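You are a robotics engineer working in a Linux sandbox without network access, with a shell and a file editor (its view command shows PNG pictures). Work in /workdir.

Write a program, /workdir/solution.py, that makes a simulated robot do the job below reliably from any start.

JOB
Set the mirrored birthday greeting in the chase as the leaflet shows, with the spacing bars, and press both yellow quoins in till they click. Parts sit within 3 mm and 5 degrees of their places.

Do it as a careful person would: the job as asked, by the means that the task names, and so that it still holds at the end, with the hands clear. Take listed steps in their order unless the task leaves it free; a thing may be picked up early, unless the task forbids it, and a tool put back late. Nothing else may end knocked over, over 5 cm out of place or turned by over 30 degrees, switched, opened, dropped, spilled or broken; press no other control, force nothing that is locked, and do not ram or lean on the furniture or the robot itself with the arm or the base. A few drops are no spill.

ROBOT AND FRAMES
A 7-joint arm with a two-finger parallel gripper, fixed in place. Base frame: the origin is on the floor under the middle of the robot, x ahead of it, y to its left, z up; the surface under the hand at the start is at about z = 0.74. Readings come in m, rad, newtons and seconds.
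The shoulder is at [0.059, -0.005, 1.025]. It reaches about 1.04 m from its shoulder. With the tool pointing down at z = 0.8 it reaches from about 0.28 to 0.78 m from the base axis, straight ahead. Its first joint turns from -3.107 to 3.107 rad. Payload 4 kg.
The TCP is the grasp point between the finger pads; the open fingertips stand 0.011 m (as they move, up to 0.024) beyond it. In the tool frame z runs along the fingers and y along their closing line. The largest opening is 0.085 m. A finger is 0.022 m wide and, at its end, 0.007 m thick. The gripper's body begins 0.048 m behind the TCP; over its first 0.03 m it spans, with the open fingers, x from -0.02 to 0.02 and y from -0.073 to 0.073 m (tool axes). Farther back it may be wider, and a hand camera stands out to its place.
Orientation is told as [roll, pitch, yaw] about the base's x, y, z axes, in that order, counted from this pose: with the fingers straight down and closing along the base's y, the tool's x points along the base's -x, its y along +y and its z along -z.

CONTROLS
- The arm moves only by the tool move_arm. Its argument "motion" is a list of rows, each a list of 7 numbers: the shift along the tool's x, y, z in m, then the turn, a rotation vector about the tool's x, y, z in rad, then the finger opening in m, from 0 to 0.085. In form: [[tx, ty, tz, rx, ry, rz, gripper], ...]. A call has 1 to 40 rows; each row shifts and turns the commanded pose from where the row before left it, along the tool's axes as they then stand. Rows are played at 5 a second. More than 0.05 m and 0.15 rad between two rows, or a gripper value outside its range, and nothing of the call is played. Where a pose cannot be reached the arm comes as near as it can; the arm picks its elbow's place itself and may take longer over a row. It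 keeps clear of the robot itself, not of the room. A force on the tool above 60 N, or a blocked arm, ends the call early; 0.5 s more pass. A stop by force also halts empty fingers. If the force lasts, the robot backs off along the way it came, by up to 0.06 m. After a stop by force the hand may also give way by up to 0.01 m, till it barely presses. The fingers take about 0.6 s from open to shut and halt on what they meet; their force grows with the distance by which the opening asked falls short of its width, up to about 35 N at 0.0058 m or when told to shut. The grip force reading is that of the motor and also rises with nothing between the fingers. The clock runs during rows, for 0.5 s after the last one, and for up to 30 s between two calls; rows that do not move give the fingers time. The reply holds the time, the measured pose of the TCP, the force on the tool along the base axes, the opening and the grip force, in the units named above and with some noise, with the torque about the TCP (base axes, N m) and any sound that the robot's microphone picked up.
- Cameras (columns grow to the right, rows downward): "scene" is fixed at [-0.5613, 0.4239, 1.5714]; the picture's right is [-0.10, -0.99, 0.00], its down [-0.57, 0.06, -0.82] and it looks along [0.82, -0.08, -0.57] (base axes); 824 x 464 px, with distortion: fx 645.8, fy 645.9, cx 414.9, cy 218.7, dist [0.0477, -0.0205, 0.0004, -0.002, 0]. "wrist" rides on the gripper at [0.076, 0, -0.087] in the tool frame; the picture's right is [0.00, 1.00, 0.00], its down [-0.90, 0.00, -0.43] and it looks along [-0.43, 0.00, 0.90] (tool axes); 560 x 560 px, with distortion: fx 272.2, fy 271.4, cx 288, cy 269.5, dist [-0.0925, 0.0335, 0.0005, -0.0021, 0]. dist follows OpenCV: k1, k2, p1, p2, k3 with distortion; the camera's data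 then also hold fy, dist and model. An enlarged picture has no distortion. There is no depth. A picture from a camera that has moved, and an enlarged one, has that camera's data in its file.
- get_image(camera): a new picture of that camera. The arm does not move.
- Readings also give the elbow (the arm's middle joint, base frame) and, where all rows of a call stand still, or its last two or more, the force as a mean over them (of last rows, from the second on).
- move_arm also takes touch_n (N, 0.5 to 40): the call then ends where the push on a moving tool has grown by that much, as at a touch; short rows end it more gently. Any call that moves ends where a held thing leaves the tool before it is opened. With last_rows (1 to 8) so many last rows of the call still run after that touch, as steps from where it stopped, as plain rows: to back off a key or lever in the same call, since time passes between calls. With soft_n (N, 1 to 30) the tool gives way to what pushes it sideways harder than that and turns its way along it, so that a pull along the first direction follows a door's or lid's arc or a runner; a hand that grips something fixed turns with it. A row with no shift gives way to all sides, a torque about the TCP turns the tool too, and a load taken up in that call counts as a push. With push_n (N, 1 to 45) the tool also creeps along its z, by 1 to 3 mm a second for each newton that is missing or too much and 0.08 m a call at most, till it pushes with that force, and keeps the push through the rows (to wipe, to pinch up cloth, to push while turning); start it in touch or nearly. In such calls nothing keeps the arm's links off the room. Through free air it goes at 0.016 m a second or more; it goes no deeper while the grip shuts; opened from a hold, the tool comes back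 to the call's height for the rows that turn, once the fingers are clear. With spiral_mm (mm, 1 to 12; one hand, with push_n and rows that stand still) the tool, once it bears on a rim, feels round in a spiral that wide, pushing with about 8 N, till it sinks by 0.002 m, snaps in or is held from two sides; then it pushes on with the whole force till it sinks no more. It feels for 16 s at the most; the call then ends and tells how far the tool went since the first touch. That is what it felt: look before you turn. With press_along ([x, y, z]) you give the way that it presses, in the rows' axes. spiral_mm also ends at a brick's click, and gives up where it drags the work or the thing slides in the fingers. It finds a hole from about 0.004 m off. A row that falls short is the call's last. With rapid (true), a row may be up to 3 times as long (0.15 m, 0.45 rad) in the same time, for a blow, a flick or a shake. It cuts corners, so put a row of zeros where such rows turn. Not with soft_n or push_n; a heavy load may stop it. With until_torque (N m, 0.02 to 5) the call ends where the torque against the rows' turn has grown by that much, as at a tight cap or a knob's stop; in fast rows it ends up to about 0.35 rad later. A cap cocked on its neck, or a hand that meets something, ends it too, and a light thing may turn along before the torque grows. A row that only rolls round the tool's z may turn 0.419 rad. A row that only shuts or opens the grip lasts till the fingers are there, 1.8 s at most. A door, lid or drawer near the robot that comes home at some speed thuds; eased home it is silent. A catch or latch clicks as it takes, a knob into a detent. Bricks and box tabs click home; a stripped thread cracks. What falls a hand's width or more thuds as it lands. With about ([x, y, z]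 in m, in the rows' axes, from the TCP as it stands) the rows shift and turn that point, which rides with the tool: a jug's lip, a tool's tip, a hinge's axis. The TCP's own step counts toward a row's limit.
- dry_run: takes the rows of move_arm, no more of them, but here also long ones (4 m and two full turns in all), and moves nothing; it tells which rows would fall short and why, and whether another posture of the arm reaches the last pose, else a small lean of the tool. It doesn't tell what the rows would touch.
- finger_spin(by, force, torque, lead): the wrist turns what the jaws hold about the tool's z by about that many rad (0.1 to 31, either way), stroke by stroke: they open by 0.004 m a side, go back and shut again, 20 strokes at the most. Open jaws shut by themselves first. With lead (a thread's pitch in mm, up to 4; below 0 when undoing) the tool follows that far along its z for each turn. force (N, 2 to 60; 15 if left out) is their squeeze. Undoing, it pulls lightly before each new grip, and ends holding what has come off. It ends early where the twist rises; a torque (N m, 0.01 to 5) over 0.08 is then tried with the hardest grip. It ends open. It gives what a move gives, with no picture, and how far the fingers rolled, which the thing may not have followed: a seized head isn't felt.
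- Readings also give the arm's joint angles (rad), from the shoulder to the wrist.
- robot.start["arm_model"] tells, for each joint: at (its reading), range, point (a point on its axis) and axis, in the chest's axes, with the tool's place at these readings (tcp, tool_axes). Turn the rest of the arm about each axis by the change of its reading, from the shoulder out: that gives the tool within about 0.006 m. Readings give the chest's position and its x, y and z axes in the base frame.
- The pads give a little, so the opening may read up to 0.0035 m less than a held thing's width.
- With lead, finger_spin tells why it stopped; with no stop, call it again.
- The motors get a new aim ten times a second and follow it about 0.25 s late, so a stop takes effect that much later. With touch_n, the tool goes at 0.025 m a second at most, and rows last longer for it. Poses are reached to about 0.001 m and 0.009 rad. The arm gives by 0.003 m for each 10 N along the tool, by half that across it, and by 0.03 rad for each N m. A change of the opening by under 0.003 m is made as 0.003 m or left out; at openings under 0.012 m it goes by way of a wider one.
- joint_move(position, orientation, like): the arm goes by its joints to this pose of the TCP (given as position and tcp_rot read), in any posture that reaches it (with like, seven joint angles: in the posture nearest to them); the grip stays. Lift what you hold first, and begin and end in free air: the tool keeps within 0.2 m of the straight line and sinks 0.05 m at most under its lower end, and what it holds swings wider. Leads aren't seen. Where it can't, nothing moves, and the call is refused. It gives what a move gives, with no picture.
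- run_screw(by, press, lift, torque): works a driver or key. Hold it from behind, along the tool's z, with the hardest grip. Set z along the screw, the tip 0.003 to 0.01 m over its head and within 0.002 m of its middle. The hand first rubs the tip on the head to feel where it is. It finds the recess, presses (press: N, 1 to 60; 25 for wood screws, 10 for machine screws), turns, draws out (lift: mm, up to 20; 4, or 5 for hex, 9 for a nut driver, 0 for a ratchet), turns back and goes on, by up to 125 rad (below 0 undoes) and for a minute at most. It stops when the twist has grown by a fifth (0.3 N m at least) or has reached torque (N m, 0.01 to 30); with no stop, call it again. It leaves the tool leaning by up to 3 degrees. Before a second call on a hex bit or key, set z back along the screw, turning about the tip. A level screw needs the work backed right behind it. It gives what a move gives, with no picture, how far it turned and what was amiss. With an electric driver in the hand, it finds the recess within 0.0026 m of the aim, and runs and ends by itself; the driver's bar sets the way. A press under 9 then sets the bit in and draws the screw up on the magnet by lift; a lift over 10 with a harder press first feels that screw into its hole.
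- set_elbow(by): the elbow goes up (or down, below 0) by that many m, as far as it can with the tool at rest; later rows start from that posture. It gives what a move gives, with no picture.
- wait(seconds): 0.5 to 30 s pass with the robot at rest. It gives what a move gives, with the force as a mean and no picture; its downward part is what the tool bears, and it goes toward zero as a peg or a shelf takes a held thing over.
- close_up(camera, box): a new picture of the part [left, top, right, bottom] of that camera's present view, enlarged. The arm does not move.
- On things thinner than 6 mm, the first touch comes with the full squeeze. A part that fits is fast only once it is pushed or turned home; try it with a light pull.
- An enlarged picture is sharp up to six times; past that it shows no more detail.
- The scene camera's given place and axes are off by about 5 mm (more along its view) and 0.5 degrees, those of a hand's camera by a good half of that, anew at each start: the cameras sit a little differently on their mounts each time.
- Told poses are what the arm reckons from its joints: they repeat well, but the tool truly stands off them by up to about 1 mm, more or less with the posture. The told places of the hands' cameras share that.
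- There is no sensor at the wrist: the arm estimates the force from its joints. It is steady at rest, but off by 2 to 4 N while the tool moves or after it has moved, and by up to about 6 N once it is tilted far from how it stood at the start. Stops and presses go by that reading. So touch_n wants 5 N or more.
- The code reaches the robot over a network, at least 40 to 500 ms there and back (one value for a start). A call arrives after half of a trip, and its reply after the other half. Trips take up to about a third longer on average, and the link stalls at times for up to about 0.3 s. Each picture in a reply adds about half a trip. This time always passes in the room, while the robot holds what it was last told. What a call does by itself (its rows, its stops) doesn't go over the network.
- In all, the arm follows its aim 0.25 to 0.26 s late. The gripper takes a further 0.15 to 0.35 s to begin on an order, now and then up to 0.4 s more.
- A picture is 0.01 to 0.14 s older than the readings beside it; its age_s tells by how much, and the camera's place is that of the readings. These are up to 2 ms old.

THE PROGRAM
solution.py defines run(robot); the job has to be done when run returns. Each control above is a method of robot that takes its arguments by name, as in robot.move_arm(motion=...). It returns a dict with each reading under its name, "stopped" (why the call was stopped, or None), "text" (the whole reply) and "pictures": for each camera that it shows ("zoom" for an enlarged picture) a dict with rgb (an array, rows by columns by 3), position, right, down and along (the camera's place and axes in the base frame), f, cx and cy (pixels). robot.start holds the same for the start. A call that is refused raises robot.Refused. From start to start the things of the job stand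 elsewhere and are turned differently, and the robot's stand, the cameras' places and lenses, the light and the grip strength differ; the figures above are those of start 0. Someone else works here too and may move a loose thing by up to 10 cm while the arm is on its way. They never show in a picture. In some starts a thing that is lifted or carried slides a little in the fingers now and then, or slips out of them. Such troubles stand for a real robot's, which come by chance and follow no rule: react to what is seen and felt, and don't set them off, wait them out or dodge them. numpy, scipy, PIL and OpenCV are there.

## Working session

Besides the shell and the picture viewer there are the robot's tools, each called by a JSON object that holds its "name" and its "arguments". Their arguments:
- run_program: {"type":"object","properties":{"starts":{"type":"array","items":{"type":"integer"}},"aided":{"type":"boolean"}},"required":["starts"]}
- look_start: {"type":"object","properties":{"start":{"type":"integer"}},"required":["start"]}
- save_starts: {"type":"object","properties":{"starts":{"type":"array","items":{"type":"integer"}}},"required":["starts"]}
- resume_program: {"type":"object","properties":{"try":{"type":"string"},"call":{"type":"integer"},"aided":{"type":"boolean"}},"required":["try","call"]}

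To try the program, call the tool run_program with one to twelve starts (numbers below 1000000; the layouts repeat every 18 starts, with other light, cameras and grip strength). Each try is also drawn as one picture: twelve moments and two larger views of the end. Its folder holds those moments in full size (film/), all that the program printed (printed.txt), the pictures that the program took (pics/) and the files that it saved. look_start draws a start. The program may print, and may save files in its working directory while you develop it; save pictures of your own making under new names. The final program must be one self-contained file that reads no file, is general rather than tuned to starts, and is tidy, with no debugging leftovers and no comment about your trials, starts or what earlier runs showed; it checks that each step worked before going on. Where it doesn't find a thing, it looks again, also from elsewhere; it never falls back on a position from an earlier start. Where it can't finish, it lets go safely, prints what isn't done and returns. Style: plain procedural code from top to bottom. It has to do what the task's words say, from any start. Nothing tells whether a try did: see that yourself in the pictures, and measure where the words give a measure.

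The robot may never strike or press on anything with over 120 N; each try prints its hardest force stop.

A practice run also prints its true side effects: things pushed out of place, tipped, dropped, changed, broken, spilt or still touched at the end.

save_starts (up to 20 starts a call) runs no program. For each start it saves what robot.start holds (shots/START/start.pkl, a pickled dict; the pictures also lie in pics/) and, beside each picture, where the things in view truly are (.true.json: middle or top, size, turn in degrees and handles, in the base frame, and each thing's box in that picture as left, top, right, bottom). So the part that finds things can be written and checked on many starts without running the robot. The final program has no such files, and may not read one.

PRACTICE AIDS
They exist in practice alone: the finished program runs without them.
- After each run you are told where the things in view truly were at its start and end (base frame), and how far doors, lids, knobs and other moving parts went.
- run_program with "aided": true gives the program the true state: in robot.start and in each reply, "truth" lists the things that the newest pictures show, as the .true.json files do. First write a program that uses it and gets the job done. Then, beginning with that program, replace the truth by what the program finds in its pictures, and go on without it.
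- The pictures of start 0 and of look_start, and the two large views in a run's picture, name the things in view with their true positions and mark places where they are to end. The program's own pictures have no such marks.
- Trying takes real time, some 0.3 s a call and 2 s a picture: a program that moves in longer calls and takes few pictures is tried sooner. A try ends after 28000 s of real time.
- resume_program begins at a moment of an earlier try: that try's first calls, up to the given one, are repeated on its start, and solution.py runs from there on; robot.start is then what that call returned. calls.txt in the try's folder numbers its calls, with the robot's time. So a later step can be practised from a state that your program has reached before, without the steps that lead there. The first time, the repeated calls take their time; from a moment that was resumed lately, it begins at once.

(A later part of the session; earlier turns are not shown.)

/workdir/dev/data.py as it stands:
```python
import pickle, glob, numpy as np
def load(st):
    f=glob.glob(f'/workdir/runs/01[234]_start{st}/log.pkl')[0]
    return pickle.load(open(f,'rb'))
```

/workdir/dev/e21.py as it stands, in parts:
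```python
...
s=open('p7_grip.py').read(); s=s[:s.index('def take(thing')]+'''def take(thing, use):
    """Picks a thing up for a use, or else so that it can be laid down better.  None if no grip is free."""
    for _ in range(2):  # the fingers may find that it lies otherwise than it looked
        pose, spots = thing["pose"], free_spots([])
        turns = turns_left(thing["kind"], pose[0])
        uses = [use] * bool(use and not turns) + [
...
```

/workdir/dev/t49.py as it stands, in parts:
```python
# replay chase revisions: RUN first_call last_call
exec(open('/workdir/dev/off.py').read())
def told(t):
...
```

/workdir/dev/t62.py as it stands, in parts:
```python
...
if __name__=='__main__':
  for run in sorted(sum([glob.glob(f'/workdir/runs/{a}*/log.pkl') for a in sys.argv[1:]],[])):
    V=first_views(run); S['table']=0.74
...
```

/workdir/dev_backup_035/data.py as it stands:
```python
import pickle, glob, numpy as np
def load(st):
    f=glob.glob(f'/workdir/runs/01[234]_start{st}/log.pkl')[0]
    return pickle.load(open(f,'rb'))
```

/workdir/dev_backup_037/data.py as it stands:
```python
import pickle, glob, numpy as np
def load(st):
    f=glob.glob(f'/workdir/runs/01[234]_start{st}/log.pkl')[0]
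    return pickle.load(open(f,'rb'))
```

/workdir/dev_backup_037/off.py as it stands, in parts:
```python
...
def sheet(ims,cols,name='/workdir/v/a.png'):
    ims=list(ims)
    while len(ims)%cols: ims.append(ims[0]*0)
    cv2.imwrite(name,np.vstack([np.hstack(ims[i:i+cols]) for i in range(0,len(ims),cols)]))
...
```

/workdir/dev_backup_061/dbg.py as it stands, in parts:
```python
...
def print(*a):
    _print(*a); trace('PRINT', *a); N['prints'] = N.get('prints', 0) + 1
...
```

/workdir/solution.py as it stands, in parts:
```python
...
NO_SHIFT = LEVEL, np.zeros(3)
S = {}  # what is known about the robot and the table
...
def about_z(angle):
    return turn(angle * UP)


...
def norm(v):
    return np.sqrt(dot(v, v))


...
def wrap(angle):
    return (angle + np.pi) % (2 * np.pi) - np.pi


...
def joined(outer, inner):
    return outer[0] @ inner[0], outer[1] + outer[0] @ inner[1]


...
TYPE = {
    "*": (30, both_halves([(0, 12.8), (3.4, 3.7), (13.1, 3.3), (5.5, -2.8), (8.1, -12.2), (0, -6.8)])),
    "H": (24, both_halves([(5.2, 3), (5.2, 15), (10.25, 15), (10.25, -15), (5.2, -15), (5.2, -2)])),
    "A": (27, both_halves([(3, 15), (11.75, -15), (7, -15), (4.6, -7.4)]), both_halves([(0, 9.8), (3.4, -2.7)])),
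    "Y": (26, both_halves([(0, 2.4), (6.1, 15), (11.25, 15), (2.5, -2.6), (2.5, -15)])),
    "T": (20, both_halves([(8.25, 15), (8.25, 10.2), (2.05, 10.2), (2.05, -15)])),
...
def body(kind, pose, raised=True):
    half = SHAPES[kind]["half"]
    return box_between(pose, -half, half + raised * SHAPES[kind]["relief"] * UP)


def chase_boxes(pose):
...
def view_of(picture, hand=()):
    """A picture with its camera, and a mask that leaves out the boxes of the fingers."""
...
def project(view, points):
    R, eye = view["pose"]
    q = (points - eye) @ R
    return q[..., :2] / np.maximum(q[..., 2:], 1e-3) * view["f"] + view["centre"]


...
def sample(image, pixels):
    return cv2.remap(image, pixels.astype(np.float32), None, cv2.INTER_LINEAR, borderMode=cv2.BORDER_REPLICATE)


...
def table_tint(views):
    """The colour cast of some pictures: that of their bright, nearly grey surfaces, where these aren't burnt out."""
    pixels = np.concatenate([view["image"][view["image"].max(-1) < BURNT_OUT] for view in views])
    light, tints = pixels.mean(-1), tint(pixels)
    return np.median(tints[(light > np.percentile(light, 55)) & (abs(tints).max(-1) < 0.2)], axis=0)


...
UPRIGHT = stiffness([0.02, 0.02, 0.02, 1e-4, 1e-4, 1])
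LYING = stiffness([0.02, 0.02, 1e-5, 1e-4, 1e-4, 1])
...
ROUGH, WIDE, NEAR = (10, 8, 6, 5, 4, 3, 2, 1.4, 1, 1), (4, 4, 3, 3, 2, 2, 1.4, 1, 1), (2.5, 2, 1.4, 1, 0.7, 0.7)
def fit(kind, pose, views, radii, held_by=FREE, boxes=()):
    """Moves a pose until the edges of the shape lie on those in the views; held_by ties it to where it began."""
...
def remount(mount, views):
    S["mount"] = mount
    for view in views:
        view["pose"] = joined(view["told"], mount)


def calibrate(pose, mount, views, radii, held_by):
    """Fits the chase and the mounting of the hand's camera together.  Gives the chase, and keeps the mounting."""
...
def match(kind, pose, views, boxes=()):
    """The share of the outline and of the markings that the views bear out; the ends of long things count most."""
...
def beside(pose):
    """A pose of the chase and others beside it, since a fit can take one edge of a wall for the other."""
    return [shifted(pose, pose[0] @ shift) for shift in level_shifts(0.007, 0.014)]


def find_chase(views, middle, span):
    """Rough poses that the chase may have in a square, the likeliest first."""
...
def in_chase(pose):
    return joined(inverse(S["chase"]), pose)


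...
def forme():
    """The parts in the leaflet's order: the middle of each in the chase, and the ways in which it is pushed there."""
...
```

```bash
cd /workdir/dev; cat > t61.py <<'EOF'
exec(open('/workdir/dev/off.py').read())
import re
ims=[]
for run in sorted(sum([glob.glob(f'/workdir/runs/{a}*') for a in sys.argv[1:]],[])):
    js=sorted(glob.glob(run+'/pics/*_zoom.json'),key=lambda f:int(os.path.basename(f).split('_')[0]))
    def V(f):
        p=json.load(open(f)); p['rgb']=cv2.imread(f[:-5]+'.png')[...,::-1]; return view_of(p)
    S.update(mount=NO_SHIFT,table=0.74,slots=forme(),tall=[]); S['white']=table_tint([V(f) for f in js[:8]])
    cal=[V(f) for f in js[12:21]]; last=[V(f) for f in js[-2:]]
    first=calibrate(find_chase(cal[:5],np.mean([v['pose'][1]+v['pose'][0][:,2]*0 for v in cal],0),0.5)[0],NO_SHIFT,cal,ROUGH,UPRIGHT)
    if match('chase',first,cal)<0.75:
        for st,spin in product(beside(first),(0,np.pi)):
            c=calibrate((st[0]@about_z(spin),st[1]),NO_SHIFT,cal,ROUGH,UPRIGHT)
            if match('chase',c,cal)>0.75: first=c; break
    S['table']=first[1][2]-0.01; remount(S['mount'],last)
    def parts(ch): return [(s['kind'],joined(ch,(LEVEL,s['place']))) for s in S['slots']]
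    starts=[first]+find_chase(last,first[1],0.45)[:3]
    cands=[fit('chase',b,last,WIDE,LYING,[body(*p) for p in parts(b)]) for s in starts for b in beside(s)[:1 if s is first else 9]]
    S['chase']=max(cands,key=lambda c:match('chase',c,last,[body(*p) for p in parts(c)])); P=parts(S['chase']); D=[];A=[];M=[]
    for i,(k,p) in enumerate(P):
        boxes=chase_boxes(S['chase'])+[body(*q) for j,q in enumerate(P) if j!=i]
        f=max((fit(k,(p[0]@t,p[1]),last,WIDE,LYING,boxes) for t in [LEVEL]+[about_z(np.pi)]*(k=='H')),key=lambda f:match(k,f,last,boxes)); R,c=in_chase(f)
        D.append(norm(c-S['slots'][i]['place'])*1e3); A.append(abs(np.degrees(wrap(2*np.arctan2(R[1,0],R[0,0]))/2))); M.append(match(k,f,last,boxes))
    D=np.array(D); L=[i for i,s in enumerate(S['slots']) if s['kind'] in TYPE]
    print(run[-5:],f'letters {D[L].max():.1f} (fit>={min(M[i] for i in L):.2f}) bars',np.round(D[[7,16,17]],1),'quoins',np.round(D[18:],1),f'ang {max(A):.1f}')
    v=last[0]; g=np.stack(np.meshgrid(np.linspace(-.12,.12,480),np.linspace(.078,-.078,312)),-1); g=np.dstack([g,np.full(g.shape[:2],.012)])@S['chase'][0].T+S['chase'][1]
    im=np.uint8(sample(v['image'],project(v,g)))[...,::-1].copy(); cv2.putText(im,run[-5:],(200,22),0,.7,(0,255,255),2); ims.append(cv2.resize(im,(320,208),interpolation=cv2.INTER_AREA))
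sheet(ims,5)
EOF
python3 t61.py 062 063; cmp <(cat p[0-9]_*.py) ../solution.py && echo same
```

```text
40000 letters 0.4 (fit>=0.65) bars [0.6 1.2 0.6] quoins [0.5 0.4] ang 0.5
40001 letters 0.6 (fit>=0.81) bars [0.9 0.4 0.8] quoins [0.4 0.2] ang 0.9
40002 letters 0.4 (fit>=0.80) bars [0.5 1.1 0.5] quoins [0.4 0.4] ang 0.6
40003 letters 0.5 (fit>=0.75) bars [0.9 0.5 0.7] quoins [0.4 0.4] ang 1.0
40004 letters 0.3 (fit>=0.80) bars [0.8 0.5 0.5] quoins [0.4 0.4] ang 1.1
40005 letters 0.3 (fit>=0.66) bars [2.4 1.2 0.3] quoins [0.6 0.5] ang 0.5
40006 letters 0.4 (fit>=0.82) bars [0.6 0.3 0.5] quoins [0.3 0.3] ang 0.6
40007 letters 0.5 (fit>=0.84) bars [0.5 0.3 0.9] quoins [0.2 0.3] ang 0.7
40008 letters 0.4 (fit>=0.73) bars [0.7 0.7 0.7] quoins [0.5 0.4] ang 0.8
40009 letters 0.6 (fit>=0.75) bars [1.2 0.4 0.9] quoins [0.3 0.2] ang 0.5
40010 letters 0.5 (fit>=0.69) bars [0.5 0.4 0.3] quoins [0.4 0.4] ang 0.6
40011 letters 0.3 (fit>=0.68) bars [0.8 0.8 0.6] quoins [0.5 0.4] ang 0.5
40012 letters 0.3 (fit>=0.78) bars [0.2 1.  0.7] quoins [0.3 0.4] ang 0.6
40013 letters 0.4 (fit>=0.76) bars [0.7 0.9 0.8] quoins [0.5 0.5] ang 0.7
40014 letters 0.4 (fit>=0.61) bars [0.6 0.8 0.8] quoins [0.4 0.4] ang 0.5
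40015 letters 0.4 (fit>=0.61) bars [1.3 0.1 0.4] quoins [0.7 0.4] ang 0.6
40016 letters 0.9 (fit>=0.66) bars [1.6 0.6 1.2] quoins [0.8 0.5] ang 1.4
40017 letters 0.3 (fit>=0.70) bars [1.  0.6 0.6] quoins [0.5 0.4] ang 0.5
same
```

View /workdir/v/a.png

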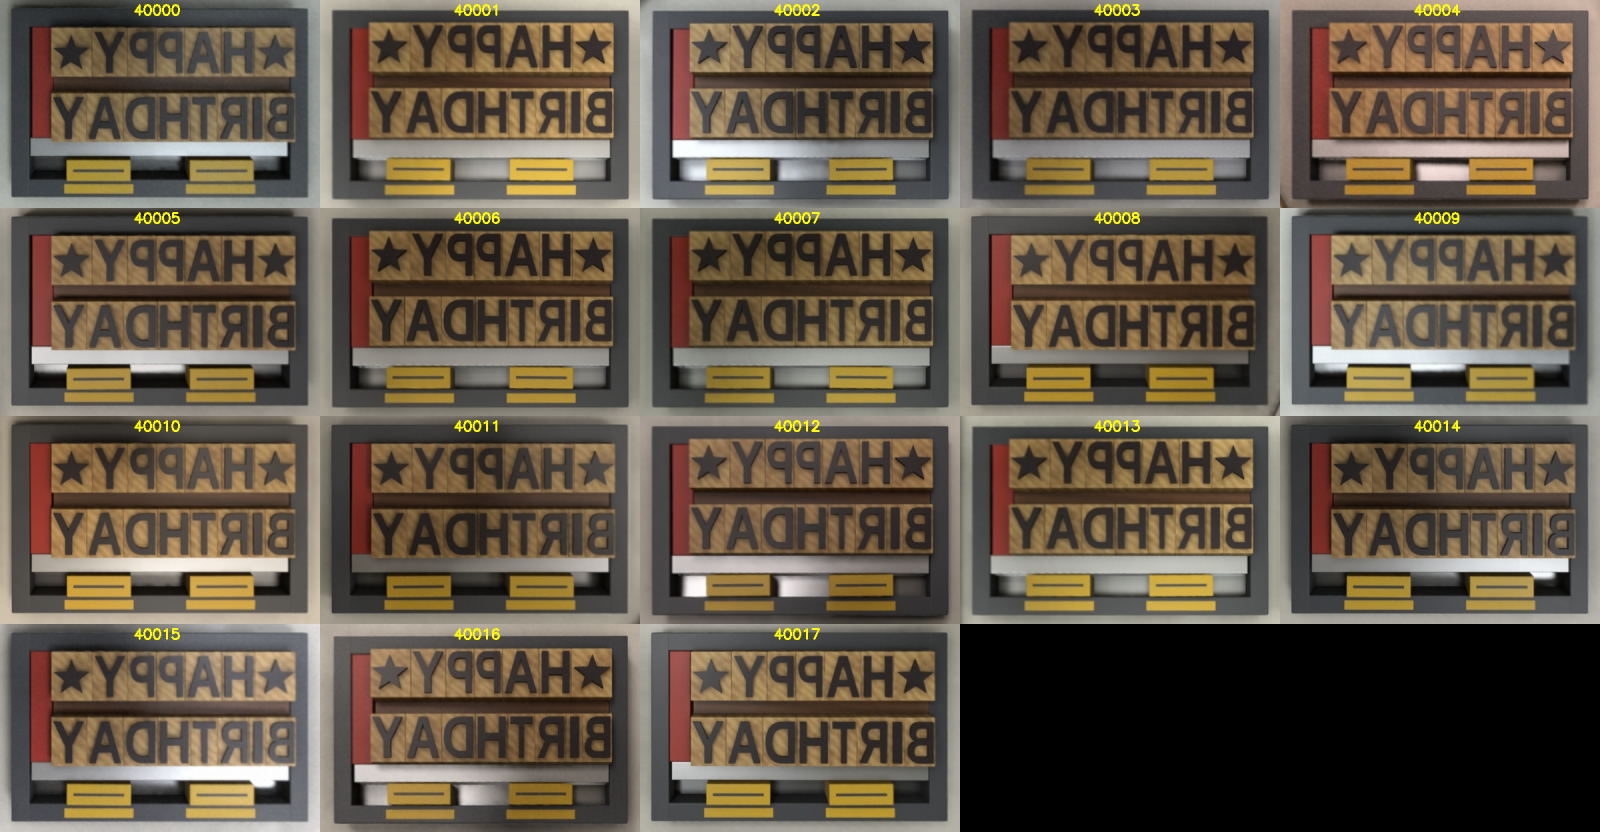

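View /workdir/runs/063_start40016/film.png

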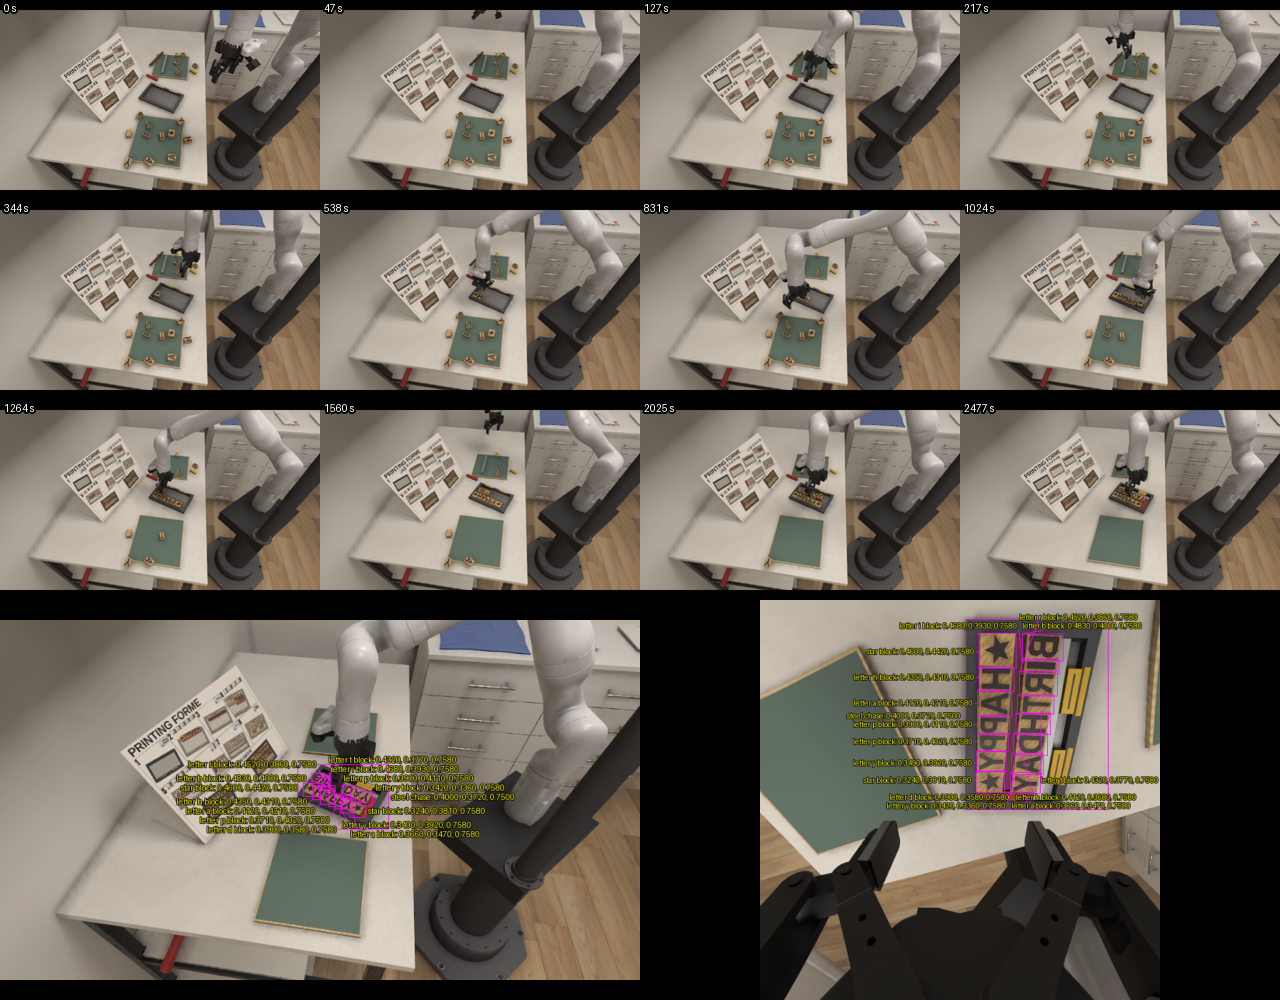

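```bash
cd /workdir/runs; for r in 063_start40016 062_start40008; do echo $r; sed -n '66,112p' $r/calls.txt | awk '{printf "%s:%s:%s ", $1, int($2), substr($4,1,4)}'; echo; done; cd ../dev; cat > t62.py <<'EOF'
exec(open('/workdir/dev/off.py').read())
ims=[]
def num(f): return int(os.path.basename(f).split('_')[0])
for run,sel in (('063_start40016',slice(29,37)),('062_start40008',slice(29,37))):
    fs=sorted(glob.glob(f'/workdir/runs/{run}/pics/*_zoom.png'),key=num)
    for f in fs[sel]:
        im=cv2.resize(cv2.imread(f),(200,200),interpolation=cv2.INTER_AREA); cv2.putText(im,f'{run[-5:]}:{num(f)}',(3,16),0,.5,(0,0,255),2); ims.append(im)
fs=sorted(glob.glob('/workdir/runs/063_start40016/pics/*_zoom.png'),key=num)
for f in fs[-40:]:
    im=cv2.resize(cv2.imread(f),(200,200),interpolation=cv2.INTER_AREA); cv2.putText(im,f'{num(f)}',(3,16),0,.5,(0,0,255),2); ims.append(im)
sheet(ims,8)
EOF
python3 t62.py
```

```text
063_start40016
66:139:clos 67:142:move 68:144:set_ 69:144:clos 70:158:move 71:159:set_ 72:159:clos 73:162:move 74:163:set_ 75:163:clos 76:166:move 77:168:set_ 78:168:clos 79:171:move 80:171:clos 81:174:move 82:176:set_ 83:176:clos 84:179:move 85:180:set_ 86:180:clos 87:183:move 88:184:move 89:188:move 90:191:set_ 91:191:clos 92:194:move 93:196:set_ 94:196:clos 95:199:move 96:200:set_ 97:200:clos 98:203:move 99:203:clos 100:217:move 101:220:move 102:222:set_ 103:222:clos 104:225:move 105:225:clos 106:229:move 107:229:clos 108:238:move 109:239:move 110:241:set_ 111:241:clos 112:244:move 
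062_start40008
66:139:move 67:139:clos 68:143:move 69:143:clos 70:156:move 71:156:clos 72:158:move 73:158:clos 74:163:move 75:163:clos 76:166:move 77:166:clos 78:173:move 79:174:set_ 80:174:clos 81:177:move 82:177:clos 83:185:move 84:187:set_ 85:187:clos 86:190:move 87:190:clos 88:194:move 89:195:move 90:197:move 91:199:move 92:203:move 93:205:set_ 94:205:clos 95:206:move 96:209:move 97:210:move 98:212:move 99:221:move 100:223:set_ 101:223:clos 102:226:move 103:226:clos 104:230:move 105:233:move 106:236:move 107:238:move 108:241:move 109:244:move 110:246:move 111:248:move 112:251:move 
```

View /workdir/v/a.png

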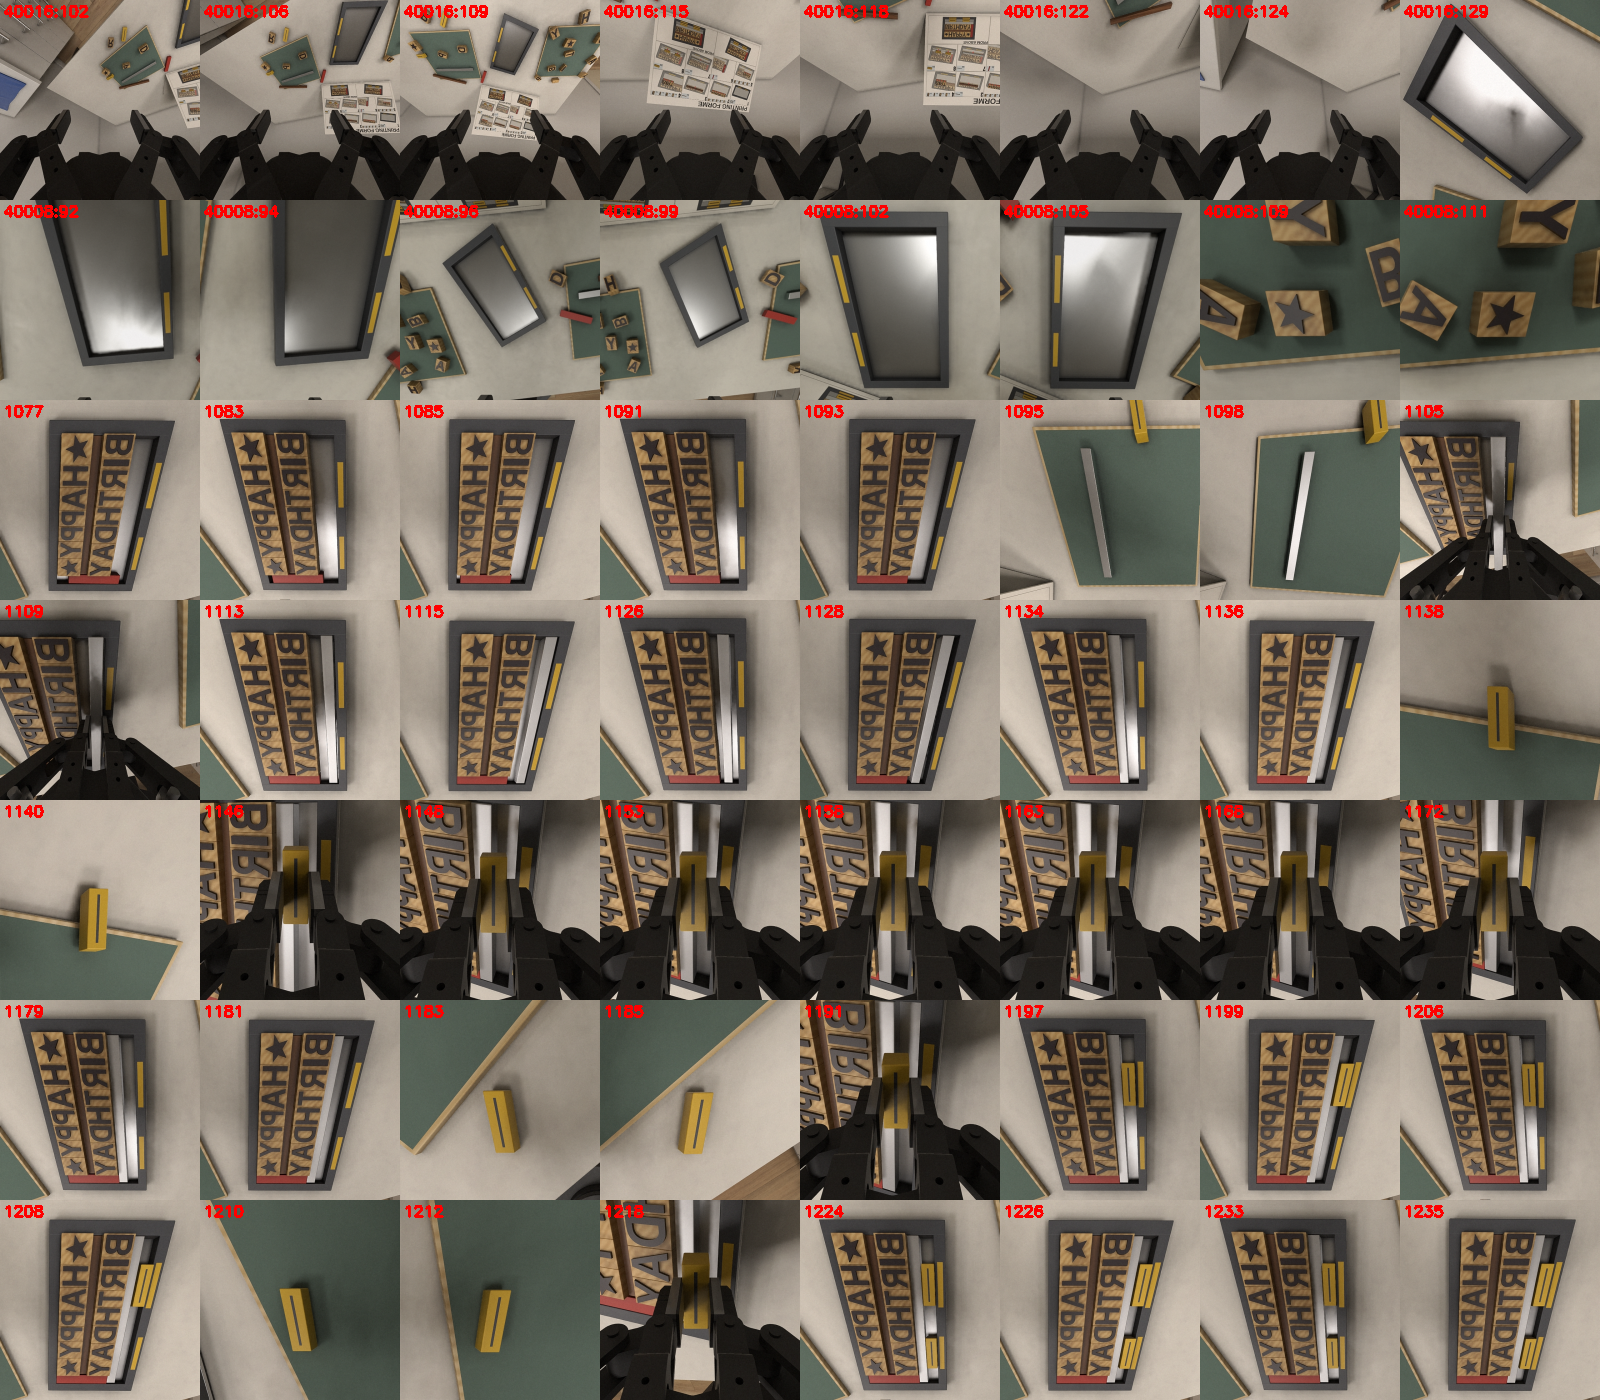

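```bash
cd /workdir/dev; cat > t62.py <<'EOF'
exec(open('/workdir/dev/off.py').read())
ims=[]
def num(f): return int(os.path.basename(f).split('_')[0])
fs=sorted(glob.glob('/workdir/runs/063_start40016/pics/*_zoom.png'),key=num)
for f in fs[41:65]:
    im=cv2.resize(cv2.imread(f),(160,160),interpolation=cv2.INTER_AREA); cv2.putText(im,f'{num(f)}',(3,16),0,.5,(0,0,255),2); ims.append(im)
sheet(ims,8)
EOF
python3 t62.py; cd ../runs; sed -n '126,185p' 063_start40016/calls.txt | awk '{printf "%s:%s ", $1, substr($4,1,4)}'; echo; cat 06[23]_*/printed.txt | sed -E 's/letter [A-Z]|star block|(brown|red|silver) bar|quoin/PART/' | sort | uniq -c; grep -l slipped 06[23]_*/printed.txt | wc -l; grep -l missed 06[23]_*/printed.txt | wc -l; grep -l caught 06[23]_*/printed.txt | wc -l; cmp 063_start40016/solution.py ../solution.py && cmp 062_start40000/solution.py ../solution.py && echo final-is-tested
```

```text
126:move 127:move 128:move 129:move 130:clos 131:move 132:clos 133:move 134:clos 135:move 136:clos 137:move 138:clos 139:move 140:clos 141:move 142:set_ 143:clos 144:move 145:clos 146:move 147:move 148:move 149:move 150:move 151:clos 152:move 153:move 154:move 155:move 156:move 157:clos 158:move 159:clos 160:move 161:move 162:move 163:move 164:move 165:move 166:move 167:move 168:move 169:clos 170:move 171:clos 172:move 173:clos 174:move 175:clos 176:move 177:clos 178:move 179:clos 180:move 181:clos 182:move 183:clos 184:move 185:clos 
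      6 The PART caught on its way in.
     15 The PART slipped out of the fingers.
     18 The forme is set and both PARTs have clicked.
      4 The grip on the PART missed.
5
4
2
final-is-tested
```

View /workdir/v/a.png

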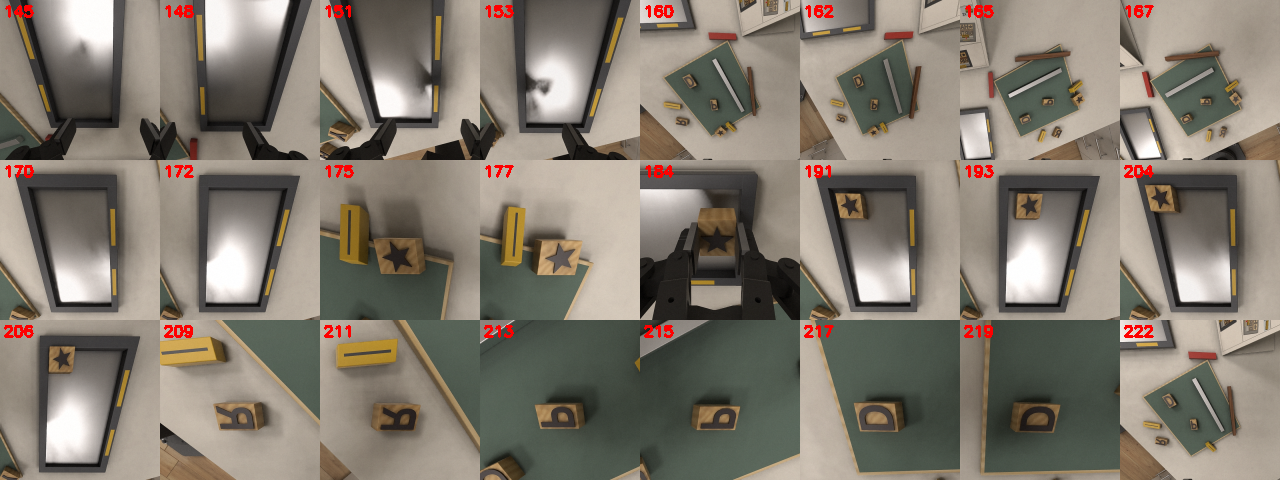

